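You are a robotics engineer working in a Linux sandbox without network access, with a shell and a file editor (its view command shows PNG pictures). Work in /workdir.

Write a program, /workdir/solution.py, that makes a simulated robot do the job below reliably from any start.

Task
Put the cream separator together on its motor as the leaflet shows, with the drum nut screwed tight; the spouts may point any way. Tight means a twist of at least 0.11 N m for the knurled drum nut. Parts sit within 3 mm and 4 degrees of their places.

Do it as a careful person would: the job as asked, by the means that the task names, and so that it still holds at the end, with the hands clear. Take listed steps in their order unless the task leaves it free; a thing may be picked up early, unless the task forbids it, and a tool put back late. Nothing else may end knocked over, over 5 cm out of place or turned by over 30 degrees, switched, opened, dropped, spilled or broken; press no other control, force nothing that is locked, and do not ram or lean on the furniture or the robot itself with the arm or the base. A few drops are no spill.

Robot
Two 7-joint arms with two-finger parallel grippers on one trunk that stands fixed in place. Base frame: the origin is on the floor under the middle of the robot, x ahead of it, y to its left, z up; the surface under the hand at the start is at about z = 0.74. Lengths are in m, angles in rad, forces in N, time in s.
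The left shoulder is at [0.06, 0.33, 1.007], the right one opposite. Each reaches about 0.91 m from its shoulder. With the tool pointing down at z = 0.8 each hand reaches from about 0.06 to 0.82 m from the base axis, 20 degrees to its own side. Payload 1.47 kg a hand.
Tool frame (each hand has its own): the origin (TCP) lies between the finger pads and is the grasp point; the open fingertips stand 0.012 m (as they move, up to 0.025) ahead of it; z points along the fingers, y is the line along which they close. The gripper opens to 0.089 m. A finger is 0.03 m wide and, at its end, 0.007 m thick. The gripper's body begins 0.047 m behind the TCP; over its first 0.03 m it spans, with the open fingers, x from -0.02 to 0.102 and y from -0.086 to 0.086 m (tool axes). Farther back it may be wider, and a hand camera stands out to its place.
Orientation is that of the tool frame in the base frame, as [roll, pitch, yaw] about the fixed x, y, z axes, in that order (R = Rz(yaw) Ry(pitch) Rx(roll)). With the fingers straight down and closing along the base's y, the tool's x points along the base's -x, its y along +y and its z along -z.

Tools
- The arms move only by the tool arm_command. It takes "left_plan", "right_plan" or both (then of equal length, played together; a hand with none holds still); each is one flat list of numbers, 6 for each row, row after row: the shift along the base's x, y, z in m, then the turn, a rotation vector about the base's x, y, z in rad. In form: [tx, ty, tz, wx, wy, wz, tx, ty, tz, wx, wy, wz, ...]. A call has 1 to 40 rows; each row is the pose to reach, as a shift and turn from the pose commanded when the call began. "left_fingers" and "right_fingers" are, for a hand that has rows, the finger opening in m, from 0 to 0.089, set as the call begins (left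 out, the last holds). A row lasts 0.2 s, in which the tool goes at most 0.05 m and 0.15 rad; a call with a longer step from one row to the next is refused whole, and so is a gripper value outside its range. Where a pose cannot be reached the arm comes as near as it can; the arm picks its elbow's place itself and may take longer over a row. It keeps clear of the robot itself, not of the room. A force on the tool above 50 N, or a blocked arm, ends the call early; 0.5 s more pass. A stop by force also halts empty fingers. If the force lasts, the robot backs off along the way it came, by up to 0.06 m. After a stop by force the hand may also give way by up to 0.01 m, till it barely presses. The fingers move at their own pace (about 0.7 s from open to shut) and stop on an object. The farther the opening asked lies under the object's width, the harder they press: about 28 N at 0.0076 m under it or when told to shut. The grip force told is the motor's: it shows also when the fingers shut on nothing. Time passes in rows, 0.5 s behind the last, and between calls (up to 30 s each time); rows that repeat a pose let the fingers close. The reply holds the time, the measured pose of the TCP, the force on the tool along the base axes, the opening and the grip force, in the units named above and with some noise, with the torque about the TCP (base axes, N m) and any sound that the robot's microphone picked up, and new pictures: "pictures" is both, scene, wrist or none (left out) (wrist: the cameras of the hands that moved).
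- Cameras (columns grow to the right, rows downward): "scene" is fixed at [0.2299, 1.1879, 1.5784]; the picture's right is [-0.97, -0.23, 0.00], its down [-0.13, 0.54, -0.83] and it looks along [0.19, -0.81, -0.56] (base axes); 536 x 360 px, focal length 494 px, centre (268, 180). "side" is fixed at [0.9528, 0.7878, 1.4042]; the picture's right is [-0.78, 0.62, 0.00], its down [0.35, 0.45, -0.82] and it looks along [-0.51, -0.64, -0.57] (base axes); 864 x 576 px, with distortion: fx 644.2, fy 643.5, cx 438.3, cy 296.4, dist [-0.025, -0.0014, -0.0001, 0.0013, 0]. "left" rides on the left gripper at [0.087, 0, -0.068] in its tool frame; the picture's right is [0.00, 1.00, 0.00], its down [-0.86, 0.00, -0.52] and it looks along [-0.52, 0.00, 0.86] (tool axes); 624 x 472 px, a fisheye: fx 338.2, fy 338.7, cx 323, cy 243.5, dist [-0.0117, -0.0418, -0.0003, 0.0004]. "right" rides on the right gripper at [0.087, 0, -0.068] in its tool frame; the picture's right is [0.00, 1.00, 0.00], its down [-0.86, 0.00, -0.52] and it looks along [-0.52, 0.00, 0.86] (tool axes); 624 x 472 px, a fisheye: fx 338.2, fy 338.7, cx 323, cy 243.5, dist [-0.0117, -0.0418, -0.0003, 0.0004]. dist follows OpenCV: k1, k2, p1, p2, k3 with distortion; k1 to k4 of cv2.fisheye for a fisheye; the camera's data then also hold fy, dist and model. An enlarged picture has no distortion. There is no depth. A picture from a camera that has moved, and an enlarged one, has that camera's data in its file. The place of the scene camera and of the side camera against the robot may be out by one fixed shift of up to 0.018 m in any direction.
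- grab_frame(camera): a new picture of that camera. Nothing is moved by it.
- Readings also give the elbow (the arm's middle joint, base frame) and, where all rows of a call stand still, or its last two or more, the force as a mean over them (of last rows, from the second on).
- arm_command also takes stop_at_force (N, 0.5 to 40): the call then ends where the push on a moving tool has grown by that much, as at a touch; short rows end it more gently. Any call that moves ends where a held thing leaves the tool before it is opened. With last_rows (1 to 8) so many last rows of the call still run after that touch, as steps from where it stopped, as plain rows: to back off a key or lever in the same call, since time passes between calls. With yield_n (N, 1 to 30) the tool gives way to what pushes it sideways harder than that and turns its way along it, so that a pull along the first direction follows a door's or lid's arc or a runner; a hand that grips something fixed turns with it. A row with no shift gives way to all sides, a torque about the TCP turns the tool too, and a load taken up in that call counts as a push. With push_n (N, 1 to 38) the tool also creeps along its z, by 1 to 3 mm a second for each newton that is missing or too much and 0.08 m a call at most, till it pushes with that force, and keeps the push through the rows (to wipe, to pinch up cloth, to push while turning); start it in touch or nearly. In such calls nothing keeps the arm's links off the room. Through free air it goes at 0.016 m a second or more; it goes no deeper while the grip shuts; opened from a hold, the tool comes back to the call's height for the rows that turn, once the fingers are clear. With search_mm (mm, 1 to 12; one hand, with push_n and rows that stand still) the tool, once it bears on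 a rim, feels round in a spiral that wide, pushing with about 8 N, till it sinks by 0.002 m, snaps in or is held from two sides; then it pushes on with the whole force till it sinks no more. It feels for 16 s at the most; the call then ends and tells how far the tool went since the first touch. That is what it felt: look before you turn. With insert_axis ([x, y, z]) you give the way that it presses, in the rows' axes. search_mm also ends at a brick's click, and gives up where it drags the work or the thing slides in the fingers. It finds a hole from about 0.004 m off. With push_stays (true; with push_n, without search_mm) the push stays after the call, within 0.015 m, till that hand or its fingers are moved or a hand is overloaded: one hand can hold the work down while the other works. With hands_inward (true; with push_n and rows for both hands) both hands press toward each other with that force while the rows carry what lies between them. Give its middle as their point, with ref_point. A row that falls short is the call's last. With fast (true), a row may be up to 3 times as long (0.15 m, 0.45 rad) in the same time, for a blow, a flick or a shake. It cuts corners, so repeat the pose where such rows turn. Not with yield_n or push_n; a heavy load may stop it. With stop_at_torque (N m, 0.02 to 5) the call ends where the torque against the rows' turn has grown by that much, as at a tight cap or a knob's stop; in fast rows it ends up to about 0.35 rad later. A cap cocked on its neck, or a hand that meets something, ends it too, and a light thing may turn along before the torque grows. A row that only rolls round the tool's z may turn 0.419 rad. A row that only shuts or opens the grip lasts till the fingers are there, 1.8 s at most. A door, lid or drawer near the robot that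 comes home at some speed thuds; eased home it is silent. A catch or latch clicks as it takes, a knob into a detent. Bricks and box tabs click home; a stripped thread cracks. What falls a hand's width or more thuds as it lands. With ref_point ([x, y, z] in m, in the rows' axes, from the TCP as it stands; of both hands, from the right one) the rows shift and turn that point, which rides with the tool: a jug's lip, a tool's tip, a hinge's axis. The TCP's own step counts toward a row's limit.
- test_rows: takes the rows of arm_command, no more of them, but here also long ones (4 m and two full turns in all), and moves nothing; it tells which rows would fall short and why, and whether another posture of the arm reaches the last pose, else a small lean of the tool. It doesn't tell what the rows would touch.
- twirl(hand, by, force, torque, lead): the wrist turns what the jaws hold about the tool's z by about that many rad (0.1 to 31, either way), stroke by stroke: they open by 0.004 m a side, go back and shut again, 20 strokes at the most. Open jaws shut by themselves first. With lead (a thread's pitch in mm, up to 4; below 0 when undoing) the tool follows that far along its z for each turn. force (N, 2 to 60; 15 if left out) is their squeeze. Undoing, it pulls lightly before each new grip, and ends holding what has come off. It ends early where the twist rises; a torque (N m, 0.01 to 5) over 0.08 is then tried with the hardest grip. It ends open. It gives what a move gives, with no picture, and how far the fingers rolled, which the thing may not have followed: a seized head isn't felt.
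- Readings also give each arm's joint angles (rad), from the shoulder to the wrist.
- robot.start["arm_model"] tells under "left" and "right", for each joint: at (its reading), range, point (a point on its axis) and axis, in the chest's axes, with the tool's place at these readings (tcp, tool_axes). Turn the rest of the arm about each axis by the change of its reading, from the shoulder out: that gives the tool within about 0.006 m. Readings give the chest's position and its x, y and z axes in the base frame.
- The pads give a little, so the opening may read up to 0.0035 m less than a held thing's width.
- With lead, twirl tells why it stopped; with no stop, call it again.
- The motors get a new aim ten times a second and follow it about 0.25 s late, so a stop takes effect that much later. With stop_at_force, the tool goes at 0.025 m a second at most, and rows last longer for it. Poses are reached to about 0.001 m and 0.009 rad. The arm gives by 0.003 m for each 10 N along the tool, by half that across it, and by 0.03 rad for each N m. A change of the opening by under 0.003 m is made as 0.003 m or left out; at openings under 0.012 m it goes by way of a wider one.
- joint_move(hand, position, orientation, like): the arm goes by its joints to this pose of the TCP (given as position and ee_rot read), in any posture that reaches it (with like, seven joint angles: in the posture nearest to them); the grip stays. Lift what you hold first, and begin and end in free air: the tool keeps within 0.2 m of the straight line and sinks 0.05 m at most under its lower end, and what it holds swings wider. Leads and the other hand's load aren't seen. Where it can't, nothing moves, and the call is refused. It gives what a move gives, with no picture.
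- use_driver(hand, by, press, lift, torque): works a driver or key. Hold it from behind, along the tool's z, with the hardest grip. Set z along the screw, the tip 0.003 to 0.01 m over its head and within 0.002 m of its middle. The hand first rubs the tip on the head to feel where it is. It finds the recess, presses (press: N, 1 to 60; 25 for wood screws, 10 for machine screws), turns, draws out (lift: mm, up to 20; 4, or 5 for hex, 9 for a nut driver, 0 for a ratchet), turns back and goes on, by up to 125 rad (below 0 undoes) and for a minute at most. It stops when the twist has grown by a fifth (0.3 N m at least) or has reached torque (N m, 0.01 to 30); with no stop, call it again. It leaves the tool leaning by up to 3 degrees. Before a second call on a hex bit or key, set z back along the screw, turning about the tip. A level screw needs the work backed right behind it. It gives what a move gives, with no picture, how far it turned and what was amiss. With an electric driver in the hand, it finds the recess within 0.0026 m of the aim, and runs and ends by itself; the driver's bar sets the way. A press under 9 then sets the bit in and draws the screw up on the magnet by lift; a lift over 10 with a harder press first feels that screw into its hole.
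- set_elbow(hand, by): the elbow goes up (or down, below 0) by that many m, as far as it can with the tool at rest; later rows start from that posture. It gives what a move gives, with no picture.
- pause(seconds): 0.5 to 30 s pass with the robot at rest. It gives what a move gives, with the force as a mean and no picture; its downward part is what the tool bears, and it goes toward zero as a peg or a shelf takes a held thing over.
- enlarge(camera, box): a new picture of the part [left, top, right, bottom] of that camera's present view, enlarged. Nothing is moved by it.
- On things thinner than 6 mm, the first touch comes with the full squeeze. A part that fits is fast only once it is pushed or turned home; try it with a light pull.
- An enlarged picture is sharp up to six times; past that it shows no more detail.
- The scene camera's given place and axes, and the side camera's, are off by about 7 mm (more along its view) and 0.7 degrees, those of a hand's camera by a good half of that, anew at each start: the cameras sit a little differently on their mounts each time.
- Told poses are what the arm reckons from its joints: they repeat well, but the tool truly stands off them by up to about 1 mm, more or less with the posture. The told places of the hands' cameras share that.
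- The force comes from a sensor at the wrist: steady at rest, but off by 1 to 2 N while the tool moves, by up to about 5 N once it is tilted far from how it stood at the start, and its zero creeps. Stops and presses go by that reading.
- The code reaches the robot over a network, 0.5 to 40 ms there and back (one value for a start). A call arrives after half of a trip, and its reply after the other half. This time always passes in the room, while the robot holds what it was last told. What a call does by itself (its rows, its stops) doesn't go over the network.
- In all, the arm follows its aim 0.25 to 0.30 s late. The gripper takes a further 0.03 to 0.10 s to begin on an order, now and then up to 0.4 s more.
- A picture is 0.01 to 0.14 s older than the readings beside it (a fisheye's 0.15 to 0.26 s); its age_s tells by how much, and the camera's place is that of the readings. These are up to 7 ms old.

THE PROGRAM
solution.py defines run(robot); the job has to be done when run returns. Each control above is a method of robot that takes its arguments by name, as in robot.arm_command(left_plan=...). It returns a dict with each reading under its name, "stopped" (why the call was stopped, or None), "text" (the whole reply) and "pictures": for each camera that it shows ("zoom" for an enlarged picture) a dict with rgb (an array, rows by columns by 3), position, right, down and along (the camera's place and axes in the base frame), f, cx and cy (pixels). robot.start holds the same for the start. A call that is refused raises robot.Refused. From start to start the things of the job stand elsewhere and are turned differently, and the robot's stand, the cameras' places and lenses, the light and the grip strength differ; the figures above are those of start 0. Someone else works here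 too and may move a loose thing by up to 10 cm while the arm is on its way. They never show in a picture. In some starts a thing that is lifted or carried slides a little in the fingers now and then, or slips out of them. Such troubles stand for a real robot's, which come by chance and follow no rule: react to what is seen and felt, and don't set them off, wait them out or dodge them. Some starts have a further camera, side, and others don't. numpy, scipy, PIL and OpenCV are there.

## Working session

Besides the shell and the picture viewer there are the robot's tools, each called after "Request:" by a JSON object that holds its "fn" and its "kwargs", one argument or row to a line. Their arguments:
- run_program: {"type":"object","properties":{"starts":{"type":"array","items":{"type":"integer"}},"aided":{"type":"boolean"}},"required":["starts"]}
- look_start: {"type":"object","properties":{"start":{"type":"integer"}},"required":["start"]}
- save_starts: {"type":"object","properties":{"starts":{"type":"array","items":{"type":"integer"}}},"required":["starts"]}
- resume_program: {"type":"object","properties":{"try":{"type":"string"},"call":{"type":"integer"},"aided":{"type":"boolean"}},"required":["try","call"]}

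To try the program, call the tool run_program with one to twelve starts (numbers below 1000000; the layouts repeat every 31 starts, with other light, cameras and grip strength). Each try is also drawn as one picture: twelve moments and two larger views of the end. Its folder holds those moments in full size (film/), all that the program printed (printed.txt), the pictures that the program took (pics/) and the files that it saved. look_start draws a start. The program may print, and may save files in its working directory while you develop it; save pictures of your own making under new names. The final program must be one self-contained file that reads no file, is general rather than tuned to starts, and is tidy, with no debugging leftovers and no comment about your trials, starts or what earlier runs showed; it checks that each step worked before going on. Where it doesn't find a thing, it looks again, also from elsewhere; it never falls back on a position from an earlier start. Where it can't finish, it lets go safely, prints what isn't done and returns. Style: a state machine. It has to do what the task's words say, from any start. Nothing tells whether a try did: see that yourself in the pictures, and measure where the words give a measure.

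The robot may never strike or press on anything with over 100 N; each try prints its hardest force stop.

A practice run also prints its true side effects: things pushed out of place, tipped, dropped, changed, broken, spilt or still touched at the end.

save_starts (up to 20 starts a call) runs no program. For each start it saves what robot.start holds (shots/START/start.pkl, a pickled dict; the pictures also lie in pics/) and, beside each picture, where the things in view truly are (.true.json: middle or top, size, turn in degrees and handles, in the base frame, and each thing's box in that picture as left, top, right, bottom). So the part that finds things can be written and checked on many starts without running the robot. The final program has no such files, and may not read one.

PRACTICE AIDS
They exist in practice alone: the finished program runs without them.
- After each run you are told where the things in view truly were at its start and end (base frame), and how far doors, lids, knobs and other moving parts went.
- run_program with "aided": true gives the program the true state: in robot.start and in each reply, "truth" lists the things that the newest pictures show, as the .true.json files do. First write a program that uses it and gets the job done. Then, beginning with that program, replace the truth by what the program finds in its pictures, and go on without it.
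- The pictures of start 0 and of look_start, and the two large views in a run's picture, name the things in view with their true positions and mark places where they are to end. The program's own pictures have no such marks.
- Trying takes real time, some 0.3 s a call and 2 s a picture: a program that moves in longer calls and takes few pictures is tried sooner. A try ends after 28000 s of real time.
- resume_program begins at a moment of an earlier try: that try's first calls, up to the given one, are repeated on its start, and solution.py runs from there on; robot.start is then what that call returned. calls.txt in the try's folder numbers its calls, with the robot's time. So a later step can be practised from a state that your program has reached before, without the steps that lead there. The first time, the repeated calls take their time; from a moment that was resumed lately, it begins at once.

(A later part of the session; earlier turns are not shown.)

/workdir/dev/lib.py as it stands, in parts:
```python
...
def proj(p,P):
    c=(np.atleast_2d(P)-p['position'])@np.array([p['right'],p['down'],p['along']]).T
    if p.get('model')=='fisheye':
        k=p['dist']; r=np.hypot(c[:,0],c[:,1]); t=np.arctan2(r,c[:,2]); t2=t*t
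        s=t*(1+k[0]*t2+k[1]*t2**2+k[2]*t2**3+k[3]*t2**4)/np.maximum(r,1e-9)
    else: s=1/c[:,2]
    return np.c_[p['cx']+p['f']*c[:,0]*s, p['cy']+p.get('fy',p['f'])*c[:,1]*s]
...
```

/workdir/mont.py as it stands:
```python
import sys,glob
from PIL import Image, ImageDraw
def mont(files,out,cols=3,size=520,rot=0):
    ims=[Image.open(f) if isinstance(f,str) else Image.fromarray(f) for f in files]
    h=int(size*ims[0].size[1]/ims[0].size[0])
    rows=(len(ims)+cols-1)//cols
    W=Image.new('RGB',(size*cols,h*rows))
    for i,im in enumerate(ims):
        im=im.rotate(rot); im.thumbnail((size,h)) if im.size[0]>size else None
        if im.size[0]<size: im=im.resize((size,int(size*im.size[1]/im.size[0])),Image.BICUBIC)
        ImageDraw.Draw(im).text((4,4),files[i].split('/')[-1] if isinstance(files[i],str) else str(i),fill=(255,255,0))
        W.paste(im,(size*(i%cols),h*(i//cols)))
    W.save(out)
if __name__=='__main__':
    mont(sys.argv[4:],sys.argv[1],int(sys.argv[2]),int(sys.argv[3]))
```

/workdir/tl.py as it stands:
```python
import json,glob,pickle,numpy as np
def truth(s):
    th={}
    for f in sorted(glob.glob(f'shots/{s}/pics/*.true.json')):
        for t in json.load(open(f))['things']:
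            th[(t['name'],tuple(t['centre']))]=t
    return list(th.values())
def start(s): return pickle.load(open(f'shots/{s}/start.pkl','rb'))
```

View /workdir/pics/a0.png

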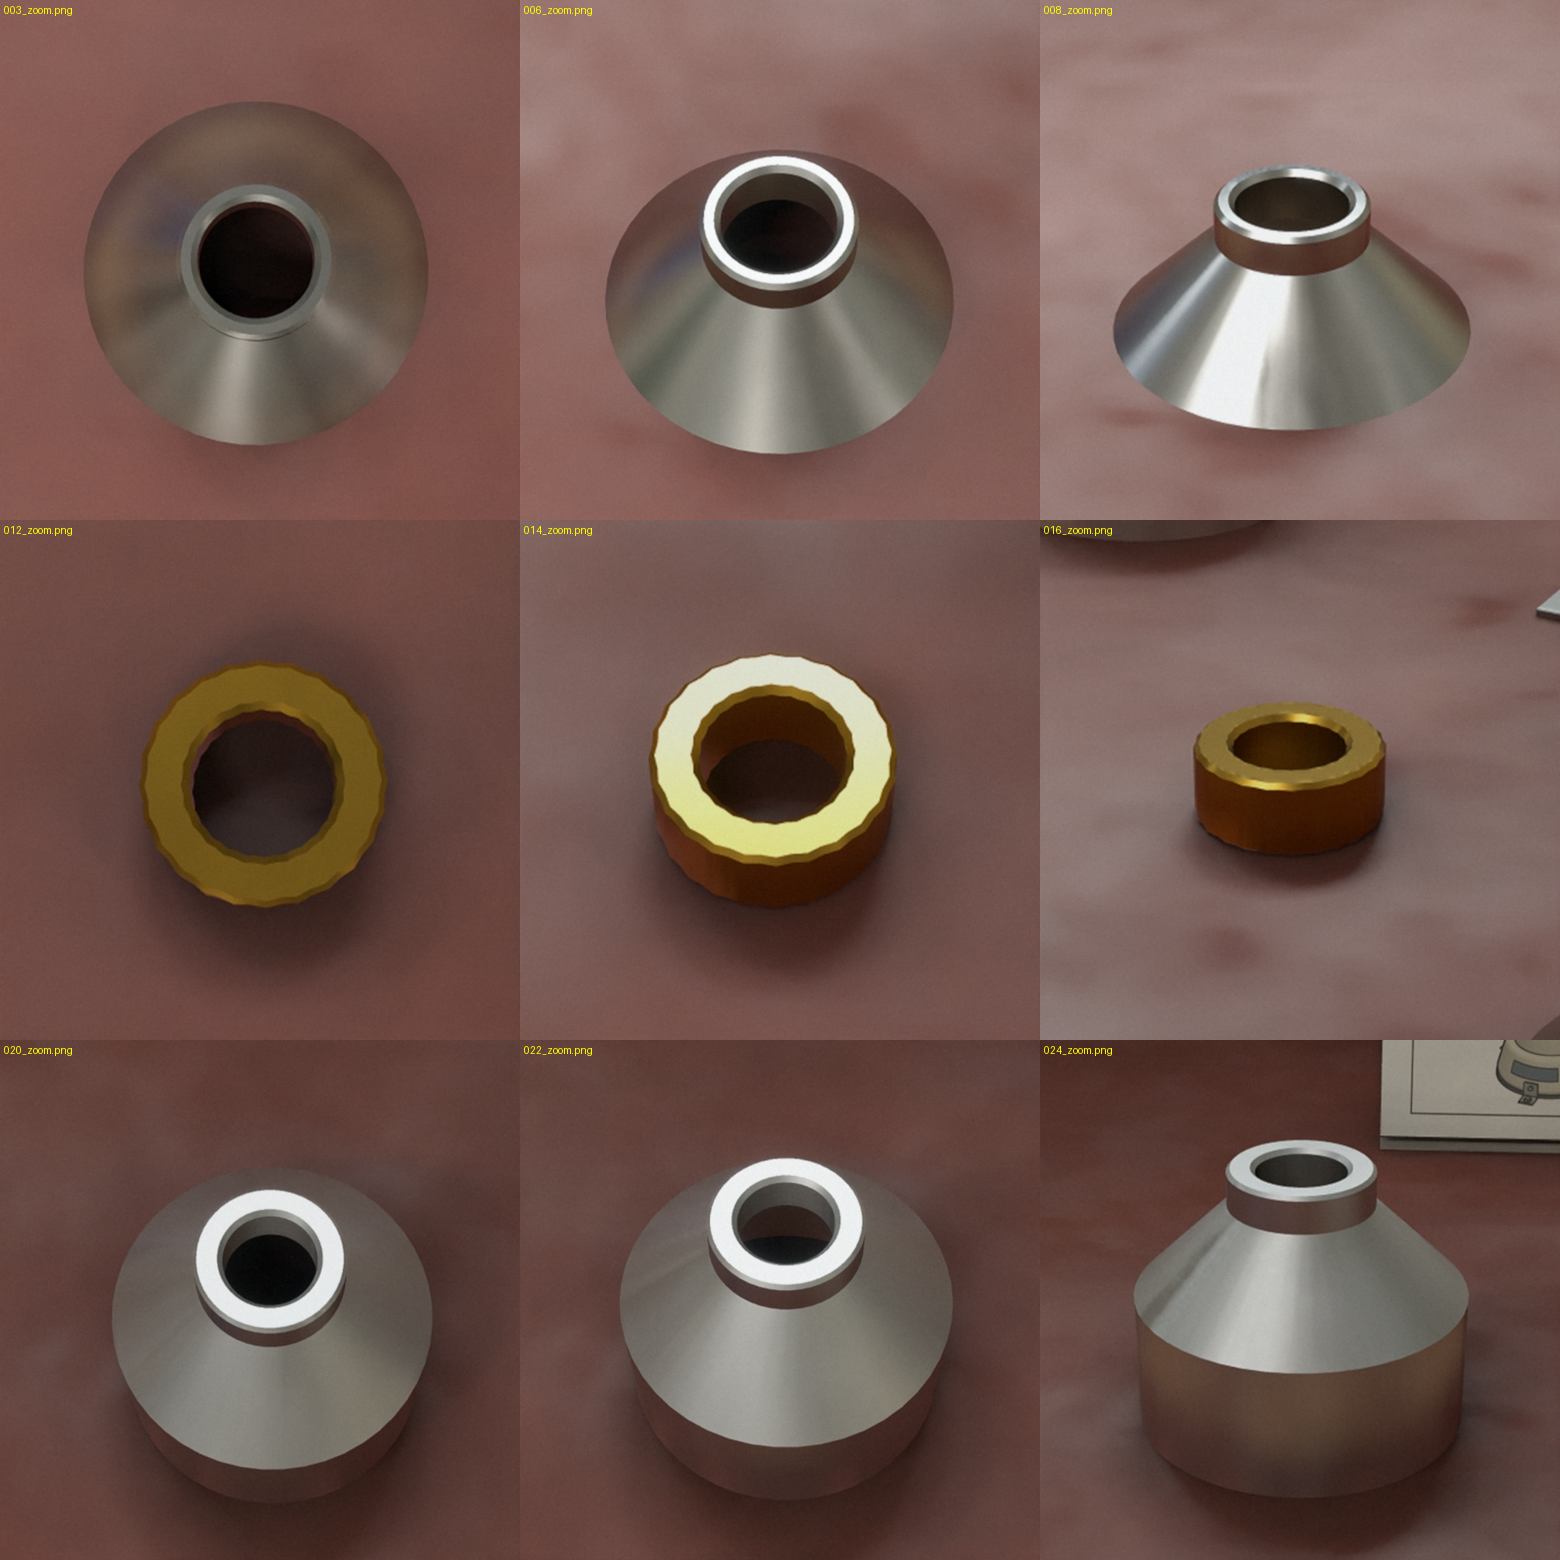

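View /workdir/pics/a1.png

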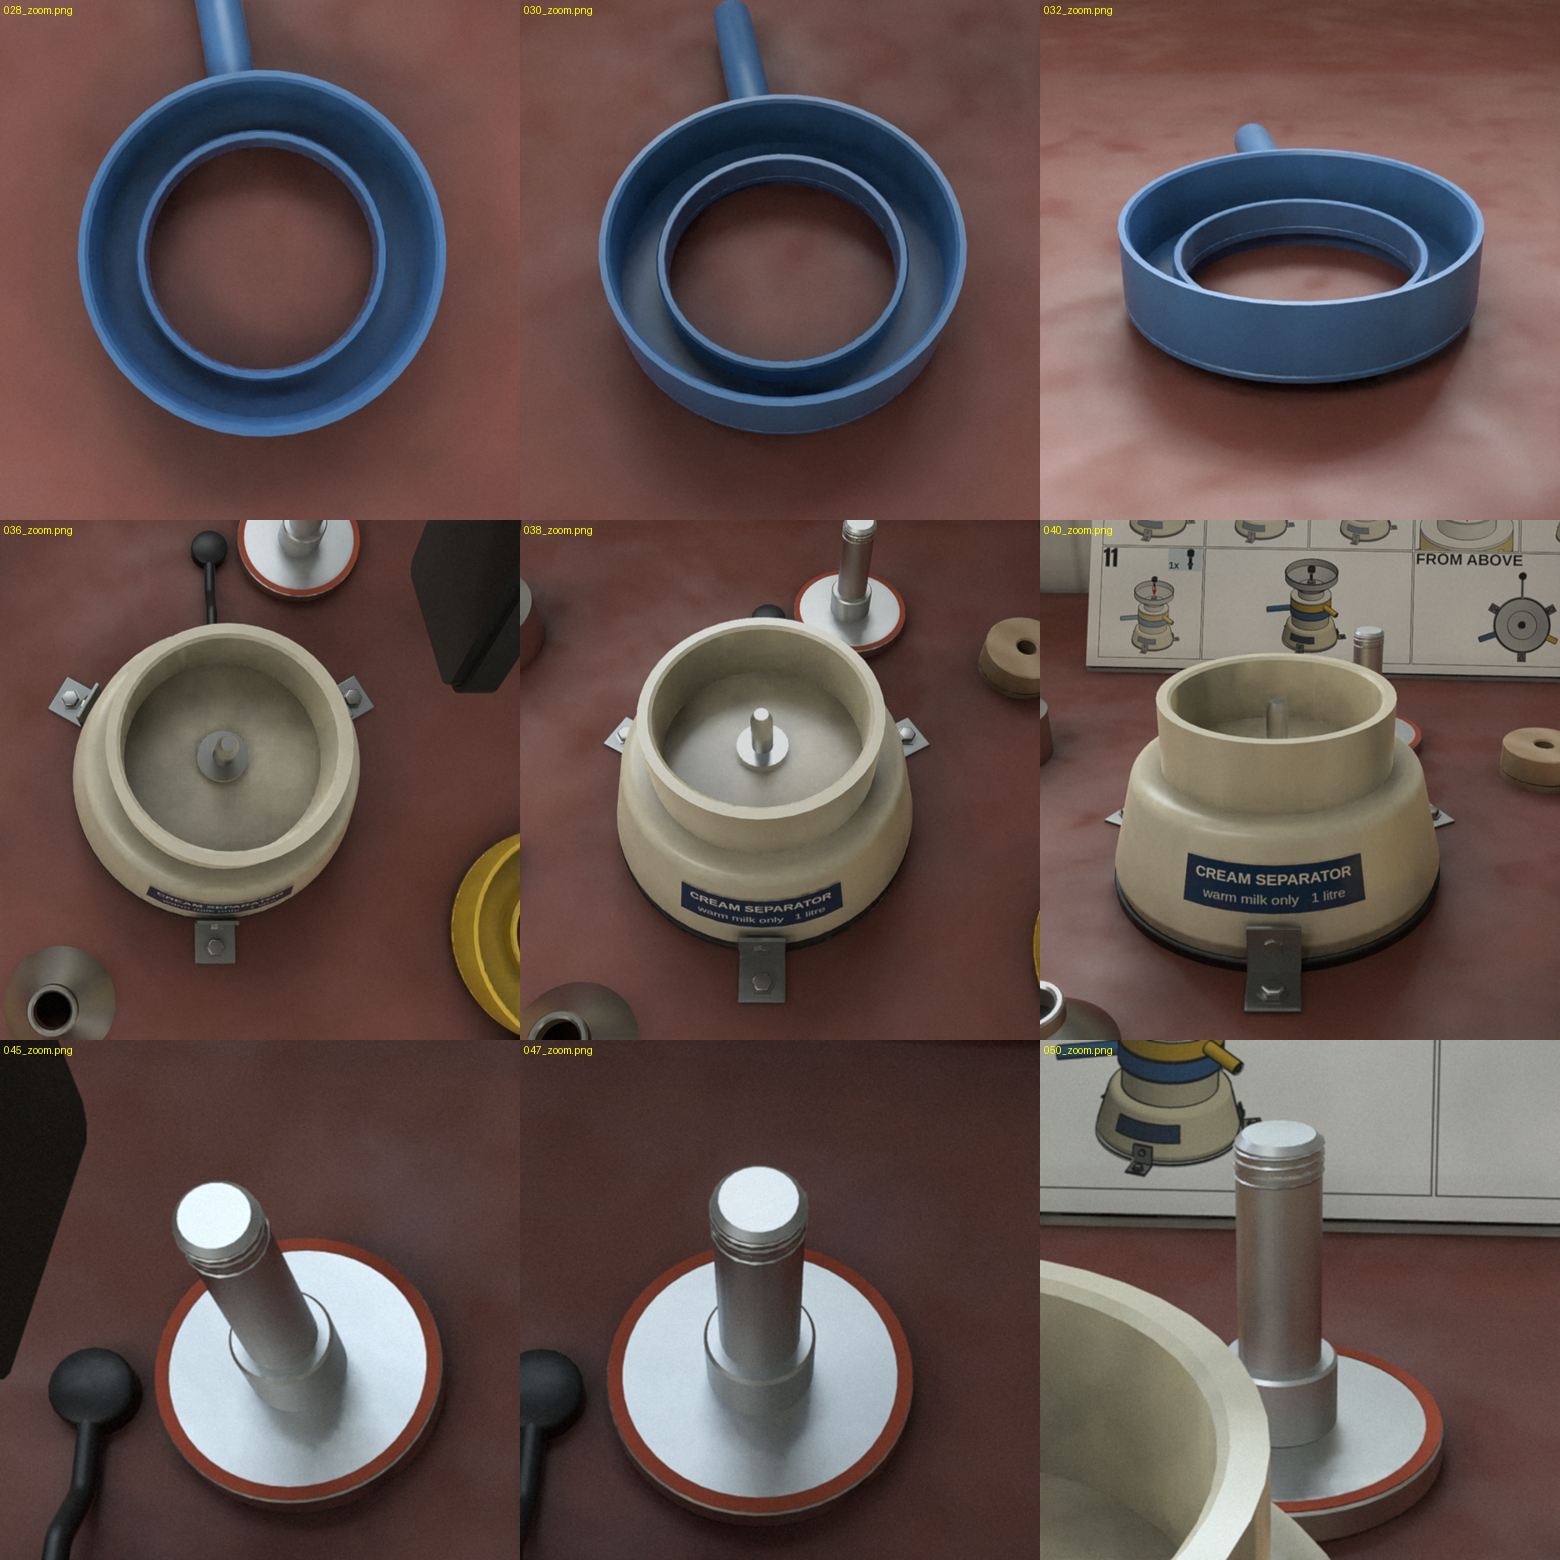

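View /workdir/pics/a2.png

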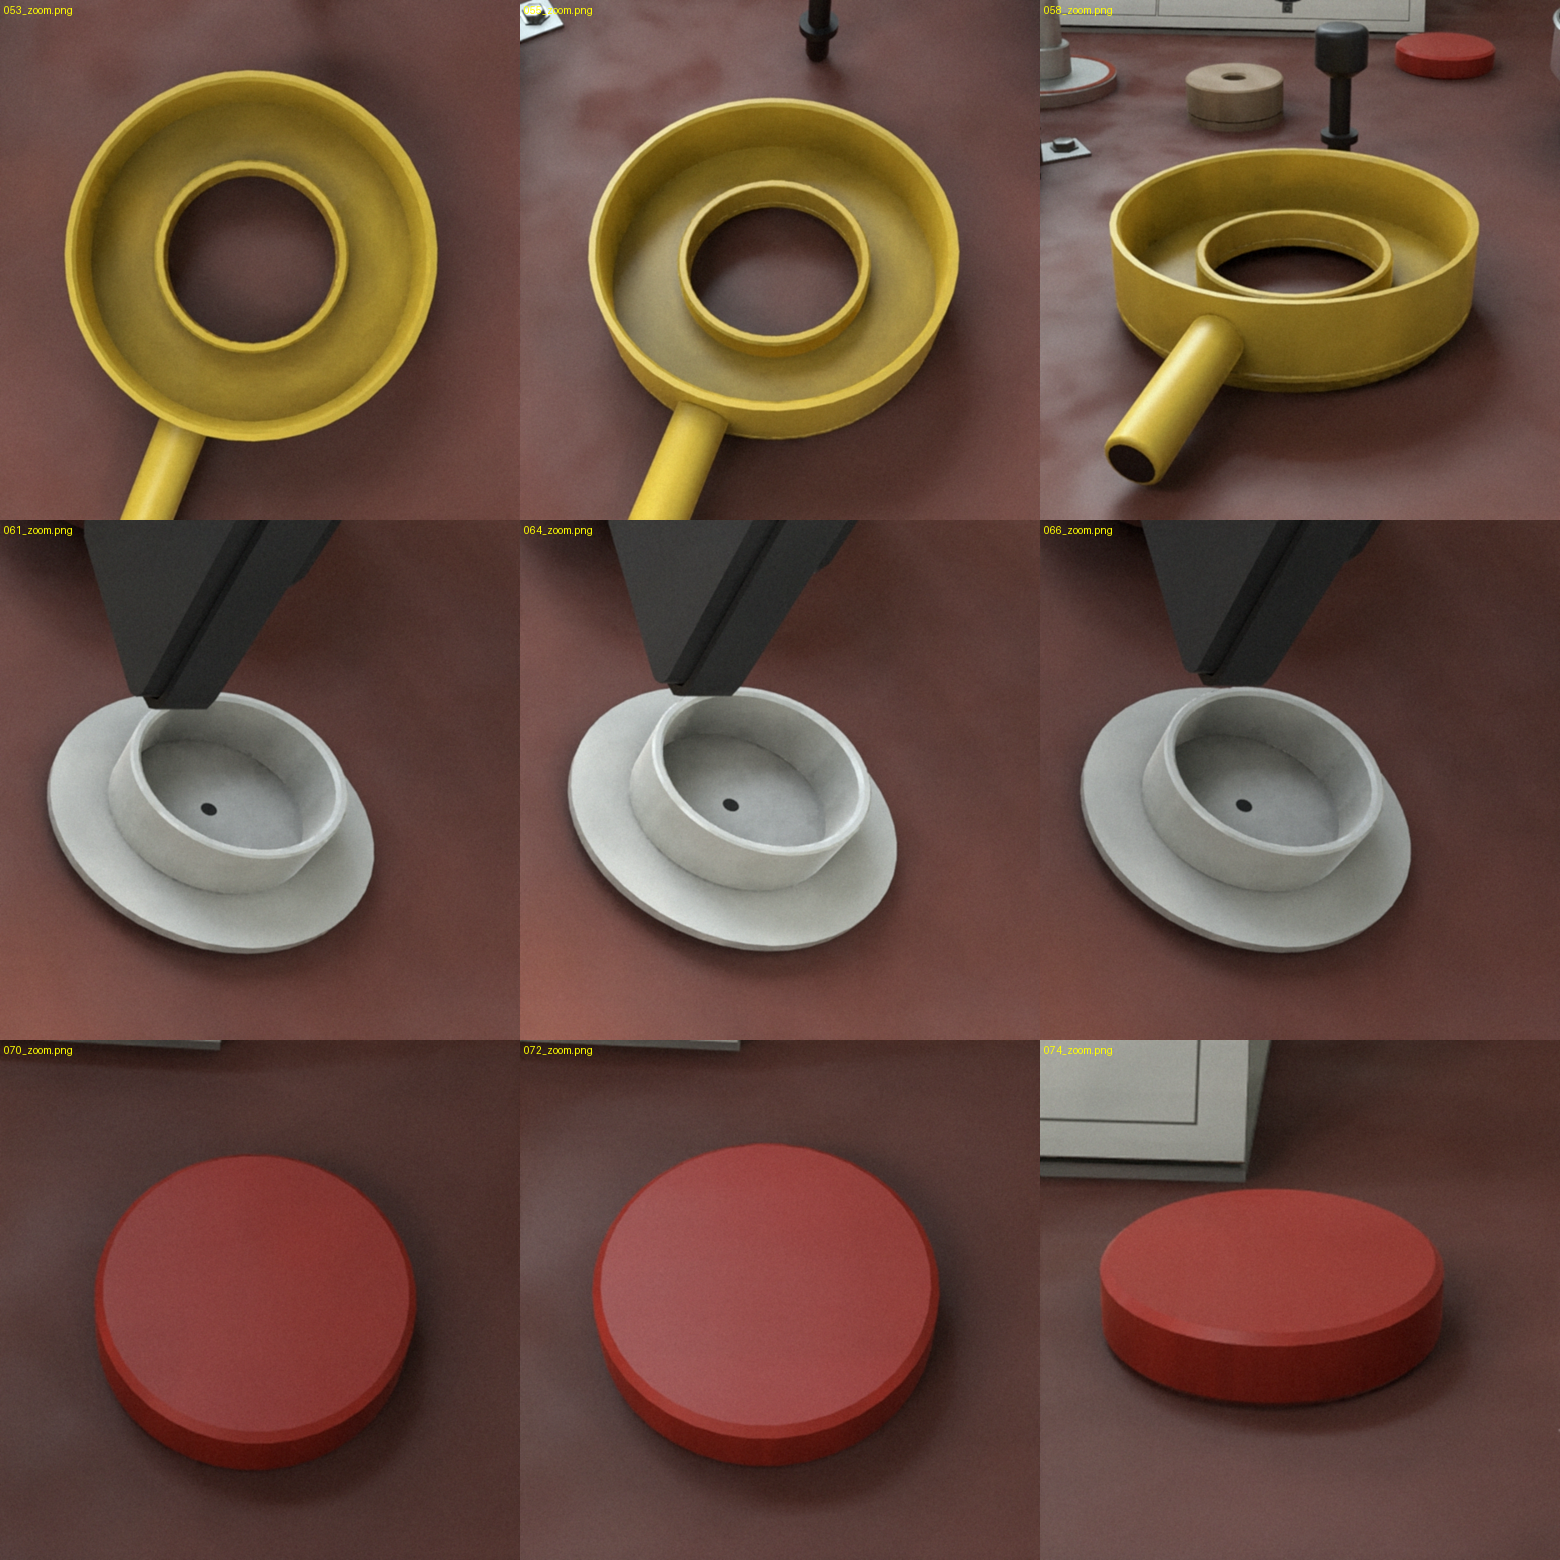

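View /workdir/pics/a3.png

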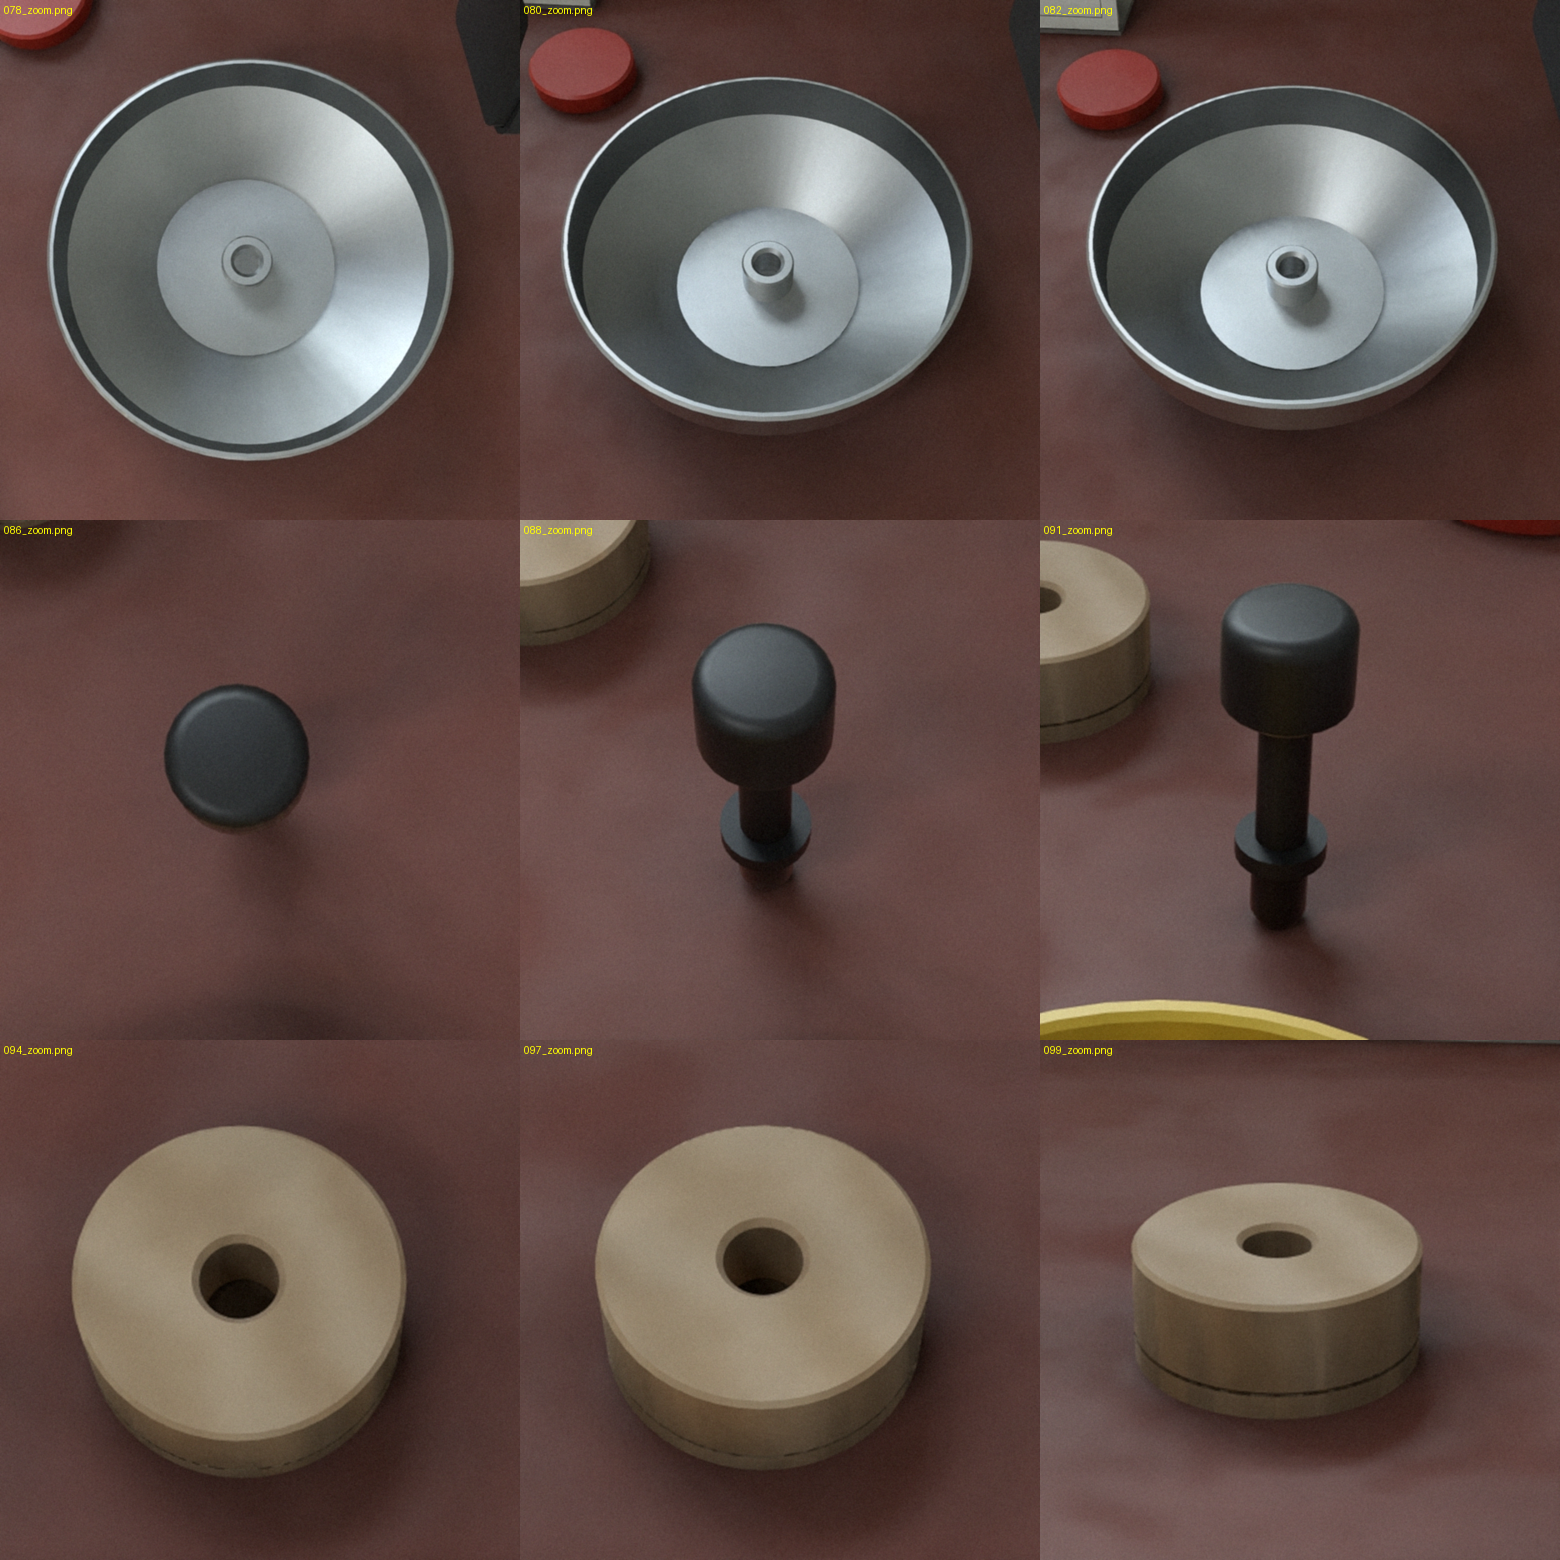

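```bash
cd /workdir
python3 -c "
from tl import *
for s in (0,31): print([t['centre'] for t in truth(s)][:5])
out=[]
for s in range(31):
    o=[]
    for t in truth(s):
        c=np.array(t['centre'][:2])
        if 'spout' in t['name']:
            a=np.radians(t['yaw']); c=c-np.array([np.cos(a),np.sin(a)])*(t['size'][0]-0.117)/2
        d=min(np.linalg.norm(c-[0.06,0.33]),np.linalg.norm(c-[0.06,-0.33]))
        if (d>0.69 or d<0.3 or t['tilt']) and t['name'] not in('round block',): o.append((t['name'],c.round(3).tolist(),round(float(d),3),t['tilt']))
    print(s,o)
"
cat > dev/geo.py <<'E'
import numpy as np, cv2, pickle, sys
sys.path.insert(0,'/workdir/dev')
from lib import *
from scipy.optimize import least_squares
from scipy.ndimage import map_coordinates
def hidden(P,cam,prof):
    # P (N,3), cam (3,) in the part frame
    d=cam-P; out=np.zeros(len(P),bool); L=np.linalg.norm(d,axis=1); d=d/L[:,None]
    for (r1,z1),(r2,z2) in zip(prof[:-1],prof[1:]):
        if abs(z2-z1)<1e-7:
            t=(z1-P[:,2])/d[:,2]; r=np.hypot(P[:,0]+t*d[:,0],P[:,1]+t*d[:,1])
            out|=(t>4e-4)&(r>min(r1,r2))&(r<max(r1,r2)); continue
        k=(r2-r1)/(z2-z1); r0=r1+k*(P[:,2]-z1)
        a=d[:,0]**2+d[:,1]**2-(k*d[:,2])**2; b=P[:,0]*d[:,0]+P[:,1]*d[:,1]-r0*k*d[:,2]; c=P[:,0]**2+P[:,1]**2-r0**2
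        D=b*b-a*c; s=np.sqrt(np.maximum(D,0))
        for t in ((-b+s)/a,(-b-s)/a):
            z=P[:,2]+t*d[:,2]; out|=(D>0)&(t>4e-4)&(z>min(z1,z2))&(z<max(z1,z2))
    return out
def rzmap(pic,c,rmax,zmax,res=0.0001,zmin=-0.002,half=None):
    g=cv2.GaussianBlur(np.sqrt(pic['rgb'].astype(np.float32)),(0,0),1.0)
    gx=cv2.Sobel(g,cv2.CV_32F,1,0); gy=cv2.Sobel(g,cv2.CV_32F,0,1)
def overlay(pic,c,prof,scale=1,vis=True):
    im=cv2.resize(pic['rgb'],None,fx=scale,fy=scale,interpolation=cv2.INTER_CUBIC).copy()
    a=np.linspace(0,2*np.pi,60,endpoint=False)
    for r,z in prof:
        P=np.c_[r*np.cos(a),r*np.sin(a),z+0*a]
        v=~hidden(P,pic['position']-c,prof) if vis else a>-1
        for u in proj(pic,P+c)[v]: cv2.circle(im,tuple(((u+0.5)*scale*16-8).astype(int)),12,(0,255,0),-1,cv2.LINE_AA,4)
    return im
E
python3 -c "
import pickle,numpy as np
L=pickle.load(open('runs/004_start0/log.pkl','rb'))
np.set_printoptions(precision=4,suppress=True)
for l in L[:3]+L[15:18]:
    p=l['pic']; print(l['tag'],l['R'].T@(p['position']-l['p']),l['R'].T@p['along'],l['R'].T@p['right'],p['f'],p['cx'],p['cy'])
"
```

```text
[[0.727, -0.027, 0.778], [0.448, 0.264, 0.752], [0.461, 0.111, 0.752], [0.401, 0.467, 0.752], [0.706, 0.204, 0.768]]
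[[0.727, -0.027, 0.778], [0.448, 0.264, 0.752], [0.461, 0.111, 0.752], [0.401, 0.467, 0.752], [0.706, 0.204, 0.768]]
0 [('drum base', [0.727, -0.027], 0.733, 0), ('float', [0.775, -0.245], 0.72, 0)]
1 [('milk hopper', [0.801, -0.318], 0.741, 0), ('hopper plug', [0.732, 0.054], 0.726, 0)]
2 [('drum base', [0.769, 0.091], 0.748, 0), ('hopper plug', [0.758, -0.062], 0.748, 0)]
3 [('skim milk spout', [0.752, 0.546], 0.724, 0), ('float', [0.709, 0.048], 0.708, 0)]
4 [('drum hood', [0.725, 0.143], 0.691, 0), ('knurled drum nut', [0.317, 0.406], 0.268, 0)]
5 [('drum cone', [0.753, 0.127], 0.722, 0), ('drum hood', [0.765, 0.02], 0.77, 0), ('float', [0.737, -0.102], 0.714, 0), ('hopper plug', [0.779, -0.202], 0.73, 0)]
6 [('skim milk spout', [0.77, 0.333], 0.71, 0)]
7 [('drum hood', [0.764, 0.214], 0.713, 0)]
8 [('drum hood', [0.648, 0.246], 0.594, 2), ('skim milk spout', [0.797, 0.389], 0.739, 0), ('hopper plug', [0.792, 0.086], 0.772, 0)]
9 [('drum cone', [0.337, 0.283], 0.281, 0)]
10 [('drum base', [0.726, 0.127], 0.696, 0)]
11 [('drum cone', [0.747, -0.008], 0.759, 0)]
12 [('separator leaflet', [0.808, 0.025], 0.808, 0)]
13 [('float', [0.727, 0.149], 0.691, 0)]
14 [('drum cone', [0.81, 0.137], 0.774, 0), ('drum cone', [0.746, 0.238], 0.692, 0), ('drum hood', [0.805, 0.007], 0.812, 0), ('skim milk spout', [0.79, 0.372], 0.732, 0)]
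15 [('drum hood', [0.696, -0.026], 0.705, 0), ('skim milk spout', [0.821, 0.309], 0.762, 0)]
16 [('drum hood', [0.772, 0.15], 0.734, 0), ('skim milk spout', [0.769, 0.422], 0.714, 0)]
17 [('float', [0.695, 0.014], 0.709, 0)]
18 [('drum cone', [0.298, 0.362], 0.24, 0)]
19 []
20 []
21 [('drum cone', [0.326, 0.335], 0.266, 0)]
22 [('drum cone', [0.267, 0.237], 0.227, 0), ('float chamber', [0.343, -0.4], 0.292, 0), ('float', [0.51, -0.083], 0.513, 2)]
23 [('drum cone', [0.356, 0.313], 0.296, 0), ('drum cone', [0.675, 0.004], 0.696, 0)]
24 [('drum cone', [0.297, 0.338], 0.237, 0)]
25 [('drum cone', [0.327, 0.262], 0.276, 0)]
26 [('skim milk spout', [0.819, 0.256], 0.763, 0)]
27 [('separator leaflet', [0.802, 0.219], 0.75, 0)]
28 [('drum cone', [0.742, 0.06], 0.734, 0)]
29 [('float', [0.722, 0.005], 0.737, 0), ('hopper plug', [0.723, 0.087], 0.706, 0)]
30 [('drum base', [0.699, 0.025], 0.708, 0), ('float', [0.738, -0.097], 0.717, 0)]
cone [ 0.0878  0.0005 -0.0674] [-0.5171 -0.0011  0.856 ] [-0.0003  1.      0.0012] 1797.5 314.6 311.8
cone [ 0.0879  0.0004 -0.0676] [-0.518  -0.0001  0.8554] [0.0002 1.     0.0003] 1797.5 309.0 317.4
cone [ 0.0876  0.0002 -0.0683] [-0.5176  0.0012  0.8556] [ 0.0001  1.     -0.0012] 2209.9 318.7 275.3
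base [ 0.086  -0.0007 -0.0678] [-0.5175 -0.      0.8558] [-0.0003  1.     -0.0001] 1682.8 -170.1 -145.6
base [ 0.0862 -0.0007 -0.0673] [-0.5185 -0.001   0.8551] [-0.0002  1.      0.0009] 1429.5 314.0 307.3
base [ 0.0863 -0.0008 -0.0675] [-0.5167 -0.0008  0.8561] [0.0005 1.     0.0013] 1830.5 320.4 323.3
```

```bash
cd /workdir; cat > dev/measure.py <<'E'
import sys; sys.path.insert(0,'/workdir/dev'); sys.path.insert(0,'/workdir')
from geo import *
from mont import mont
np.set_printoptions(precision=2,suppress=True,linewidth=200)
G=dict(
cone=[(30.5,0),(12.5,17.5),(12.5,23),(11.7,24),(10.3,24),(9.5,23),(9.5,17)],
hood=[(35.5,0),(35.5,30),(15.3,49),(15.3,56),(14.6,57),(10.3,57),(9.3,56),(9.3,48)],
nut=[(15,0),(15,12),(14.3,13),(10,13),(9,12),(9,0)],
base=[(36,0),(36,7.5),(32.3,7.5),(12.5,7.5),(12.5,24),(11.5,25),(8.6,25),(8.6,74),(7,75.5),(0,75.5)],
skim=[(58.3,5),(58.3,32),(56.3,32),(56.3,8),(41,8),(41,20),(39,20),(39,5)],
cream=[(58.3,5),(58.3,32),(56.3,32),(56.3,8),(31,8),(31,20),(29,20),(29,5)],
chamber=[(58,5),(58,8),(35,8),(35,34),(32.5,34),(32,8),(3,8)],
float=[(28.5,0),(28.5,12),(27.3,13),(0,13)],
hopper=[(75,38),(75,58),(73.5,58),(73.5,38),(38,9),(10.5,9),(10.5,24),(6.5,24),(5.5,23),(5.5,10)],
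plug=[(4.5,0),(4.5,14),(8,14),(8,17),(4.5,17),(4.5,46),(11,47),(11,61),(8,64),(0,64)],
motor=[(80,5),(70,65),(56,72),(56,103),(52,103),(50,100),(50,62),(12,62),(12,66),(5,66),(5,94),(4,95),(0,95)],
block=[(24,0),(24,19),(23,20),(6.5,20),(5.5,19),(5.5,3)])
MAIN=dict(cone=0,hood=1,nut=1,base=1,skim=1,cream=1,chamber=1,float=1,hopper=1,plug=7,motor=3,block=1)
L=pickle.load(open('/workdir/runs/004_start0/log.pkl','rb'))
A=np.linspace(0,2*np.pi,120,endpoint=False)
def pts(pic,c,prof,sel=None):
    if sel is None:
        sel=[]
        for i,(r,z) in enumerate(prof):
            if r<1e-4: continue
            P=np.c_[r*np.cos(A),r*np.sin(A),z+0*A]
            sel+=[(i,a) for a in A[~hidden(P,pic['position']-c,prof)]]
        sel=np.array(sel)
    i=sel[:,0].astype(int); a=sel[:,1]
    P=np.c_[prof[i,0]*np.cos(a),prof[i,0]*np.sin(a),prof[i,1]]+c
    u=proj(pic,P); t=proj(pic,P+1e-4*np.c_[-np.sin(a),np.cos(a),0*a])-u; t/=np.linalg.norm(t,axis=1)[:,None]
    return sel,u,np.c_[-t[:,1],t[:,0]]
def lines(pic,u,n,W):
    if 'g' not in pic: pic['g']=cv2.GaussianBlur(np.sqrt(pic['rgb'].astype(np.float32)+5),(0,0),0.7)
    s=np.arange(-W-1,W+1.01,0.5); t=np.c_[n[:,1],-n[:,0]]; v=0
    for k in (-2,-1,0,1,2):
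        q=(u+k*t)[:,None]+s[None,:,None]*n[:,None]
        v=v+cv2.remap(pic['g'],q[...,0].astype(np.float32),q[...,1].astype(np.float32),cv2.INTER_LINEAR,borderMode=cv2.BORDER_REPLICATE)/5
    return s[2:-2],np.linalg.norm(v[:,4:]-v[:,:-4],axis=2)
def measure(name,logs,prof,show=True):
    prof=np.array(prof)/1000.; p0=prof.copy(); pics=[l['pic'] for l in logs]; C=[]
    for l in logs:
        pic=l['pic']; c=np.array([l['P'][0],l['P'][1],0.74]); sel,u,n=pts(pic,c,prof); s,g=lines(pic,u,n,80); g=g/(g+0.5)
        g=cv2.GaussianBlur(g,(0,1),3,sigmaY=0.01); w=prof[sel[:,0].astype(int),0]
        D=np.mgrid[-55:56,-55:56].reshape(2,-1).T; k=np.clip(np.round((D@n.T+80)*2).astype(int),0,len(s)-1)
        d=D[(g[np.arange(len(u))[None],k]@w).argmax()]; dist=(c-pic['position'])@pic['along']
        C.append(c+(d[0]*pic['right']+d[1]*pic['down'])*dist/pic['f'])
    C=np.array(C)
    for it,W in enumerate((10,8,6,6,10,8,6,4,3,3,2)):
        M=[]
        for pic,c in zip(pics,C):
            sel,u,n=pts(pic,c,prof); s,g=lines(pic,u,n,W*2)
            pk=np.zeros_like(g); pk[:,1:-1]=g[:,1:-1]*((g[:,1:-1]>g[:,2:])&(g[:,1:-1]>=g[:,:-2]))
            sc=pk/(pk+0.5)*np.exp(-0.5*(s/W)**2); k=sc.argmax(1); w=sc.max(1)*(pk[np.arange(len(k)),k]>0.15)
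            M.append((sel,u+n*s[k][:,None],n,w))
        def res(x):
            Cc=x[:C.size].reshape(-1,3)/1000; pr=x[C.size:].reshape(-1,2)/1000
            o=[((pts(pic,c,pr,sel)[1]-q)*n).sum(1)*w for pic,c,(sel,q,n,w) in zip(pics,Cc,M)]
            wp=np.full(prof.shape,300 if it>3 else 1e6); wp[MAIN[name]]=1e6
            return np.concatenate(o+[((pr-p0)*wp).ravel()])
        x=least_squares(res,np.r_[C.ravel(),prof.ravel()]*1000,loss='soft_l1',f_scale=0.5,max_nfev=15).x
        C=x[:C.size].reshape(-1,3)/1000; prof=x[C.size:].reshape(-1,2)/1000
    print(name,[tuple(p) for p in (prof*1000).round(1).tolist()]); print('   ',((C-[[l['P'][0],l['P'][1],0.74] for l in logs])*1000).round(1).tolist())
    return [overlay(p,c,prof)[::-1,::-1].copy() for p,c in zip(pics,C)]
if __name__=='__main__':
    ims=[]
    for name in sys.argv[1:]:
        ims+=measure(name,[l for l in L if l['tag']==name],G[name])[1:]
    mont(ims,'/workdir/pics/o.png',4,500)
E
time python3 dev/measure.py cone hood nut base skim cream
```

```text
cone [(30.5, 0.0), (12.8, 17.4), (12.1, 22.8), (12.2, 24.3), (10.5, 24.3), (9.5, 23.2), (9.5, 15.3)]
    [[-4.1, 0.6, 5.7], [-5.8, 0.2, 6.4], [-7.9, 1.3, 2.4]]
hood [(35.2, 0.9), (35.5, 30.0), (15.5, 49.9), (15.4, 56.9), (14.8, 58.0), (10.5, 58.0), (9.5, 56.9), (9.5, 49.3)]
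    [[-3.5, -2.3, 1.9], [-3.6, -0.5, 2.4], [-5.2, -0.1, 1.0]]
nut [(15.5, 0.4), (15.0, 12.0), (14.9, 13.4), (10.3, 13.4), (9.4, 12.4), (9.4, 1.7)]
    [[-3.6, -0.4, 5.7], [-6.0, 0.8, 4.9], [-9.9, 1.4, 2.4]]
base [(35.8, 0.8), (36.0, 7.5), (32.1, 8.4), (12.5, 9.0), (12.5, 23.8), (11.7, 24.7), (8.9, 24.7), (9.2, 73.4), (7.5, 75.7), (0.0, 75.5)]
    [[-1.0, 1.0, 7.1], [-3.9, 3.3, 4.3], [-5.9, 2.7, 1.6]]
skim [(58.1, 6.3), (58.3, 32.0), (56.1, 32.0), (55.1, 9.0), (38.6, 9.4), (41.4, 19.1), (39.2, 18.8), (39.2, 6.1)]
    [[-0.3, -0.6, 3.1], [-3.7, -0.9, 2.8], [-2.9, -0.5, 0.1]]
cream [(58.3, 6.5), (58.3, 32.0), (56.1, 32.0), (55.2, 8.6), (30.4, 5.1), (31.4, 18.9), (29.0, 18.7), (29.1, 5.8)]
    [[-0.4, 0.7, 4.9], [-2.9, 0.6, 3.4], [-3.2, 1.1, 1.2]]
real	0m14.430s
user	0m23.671s
sys	0m1.469s
```

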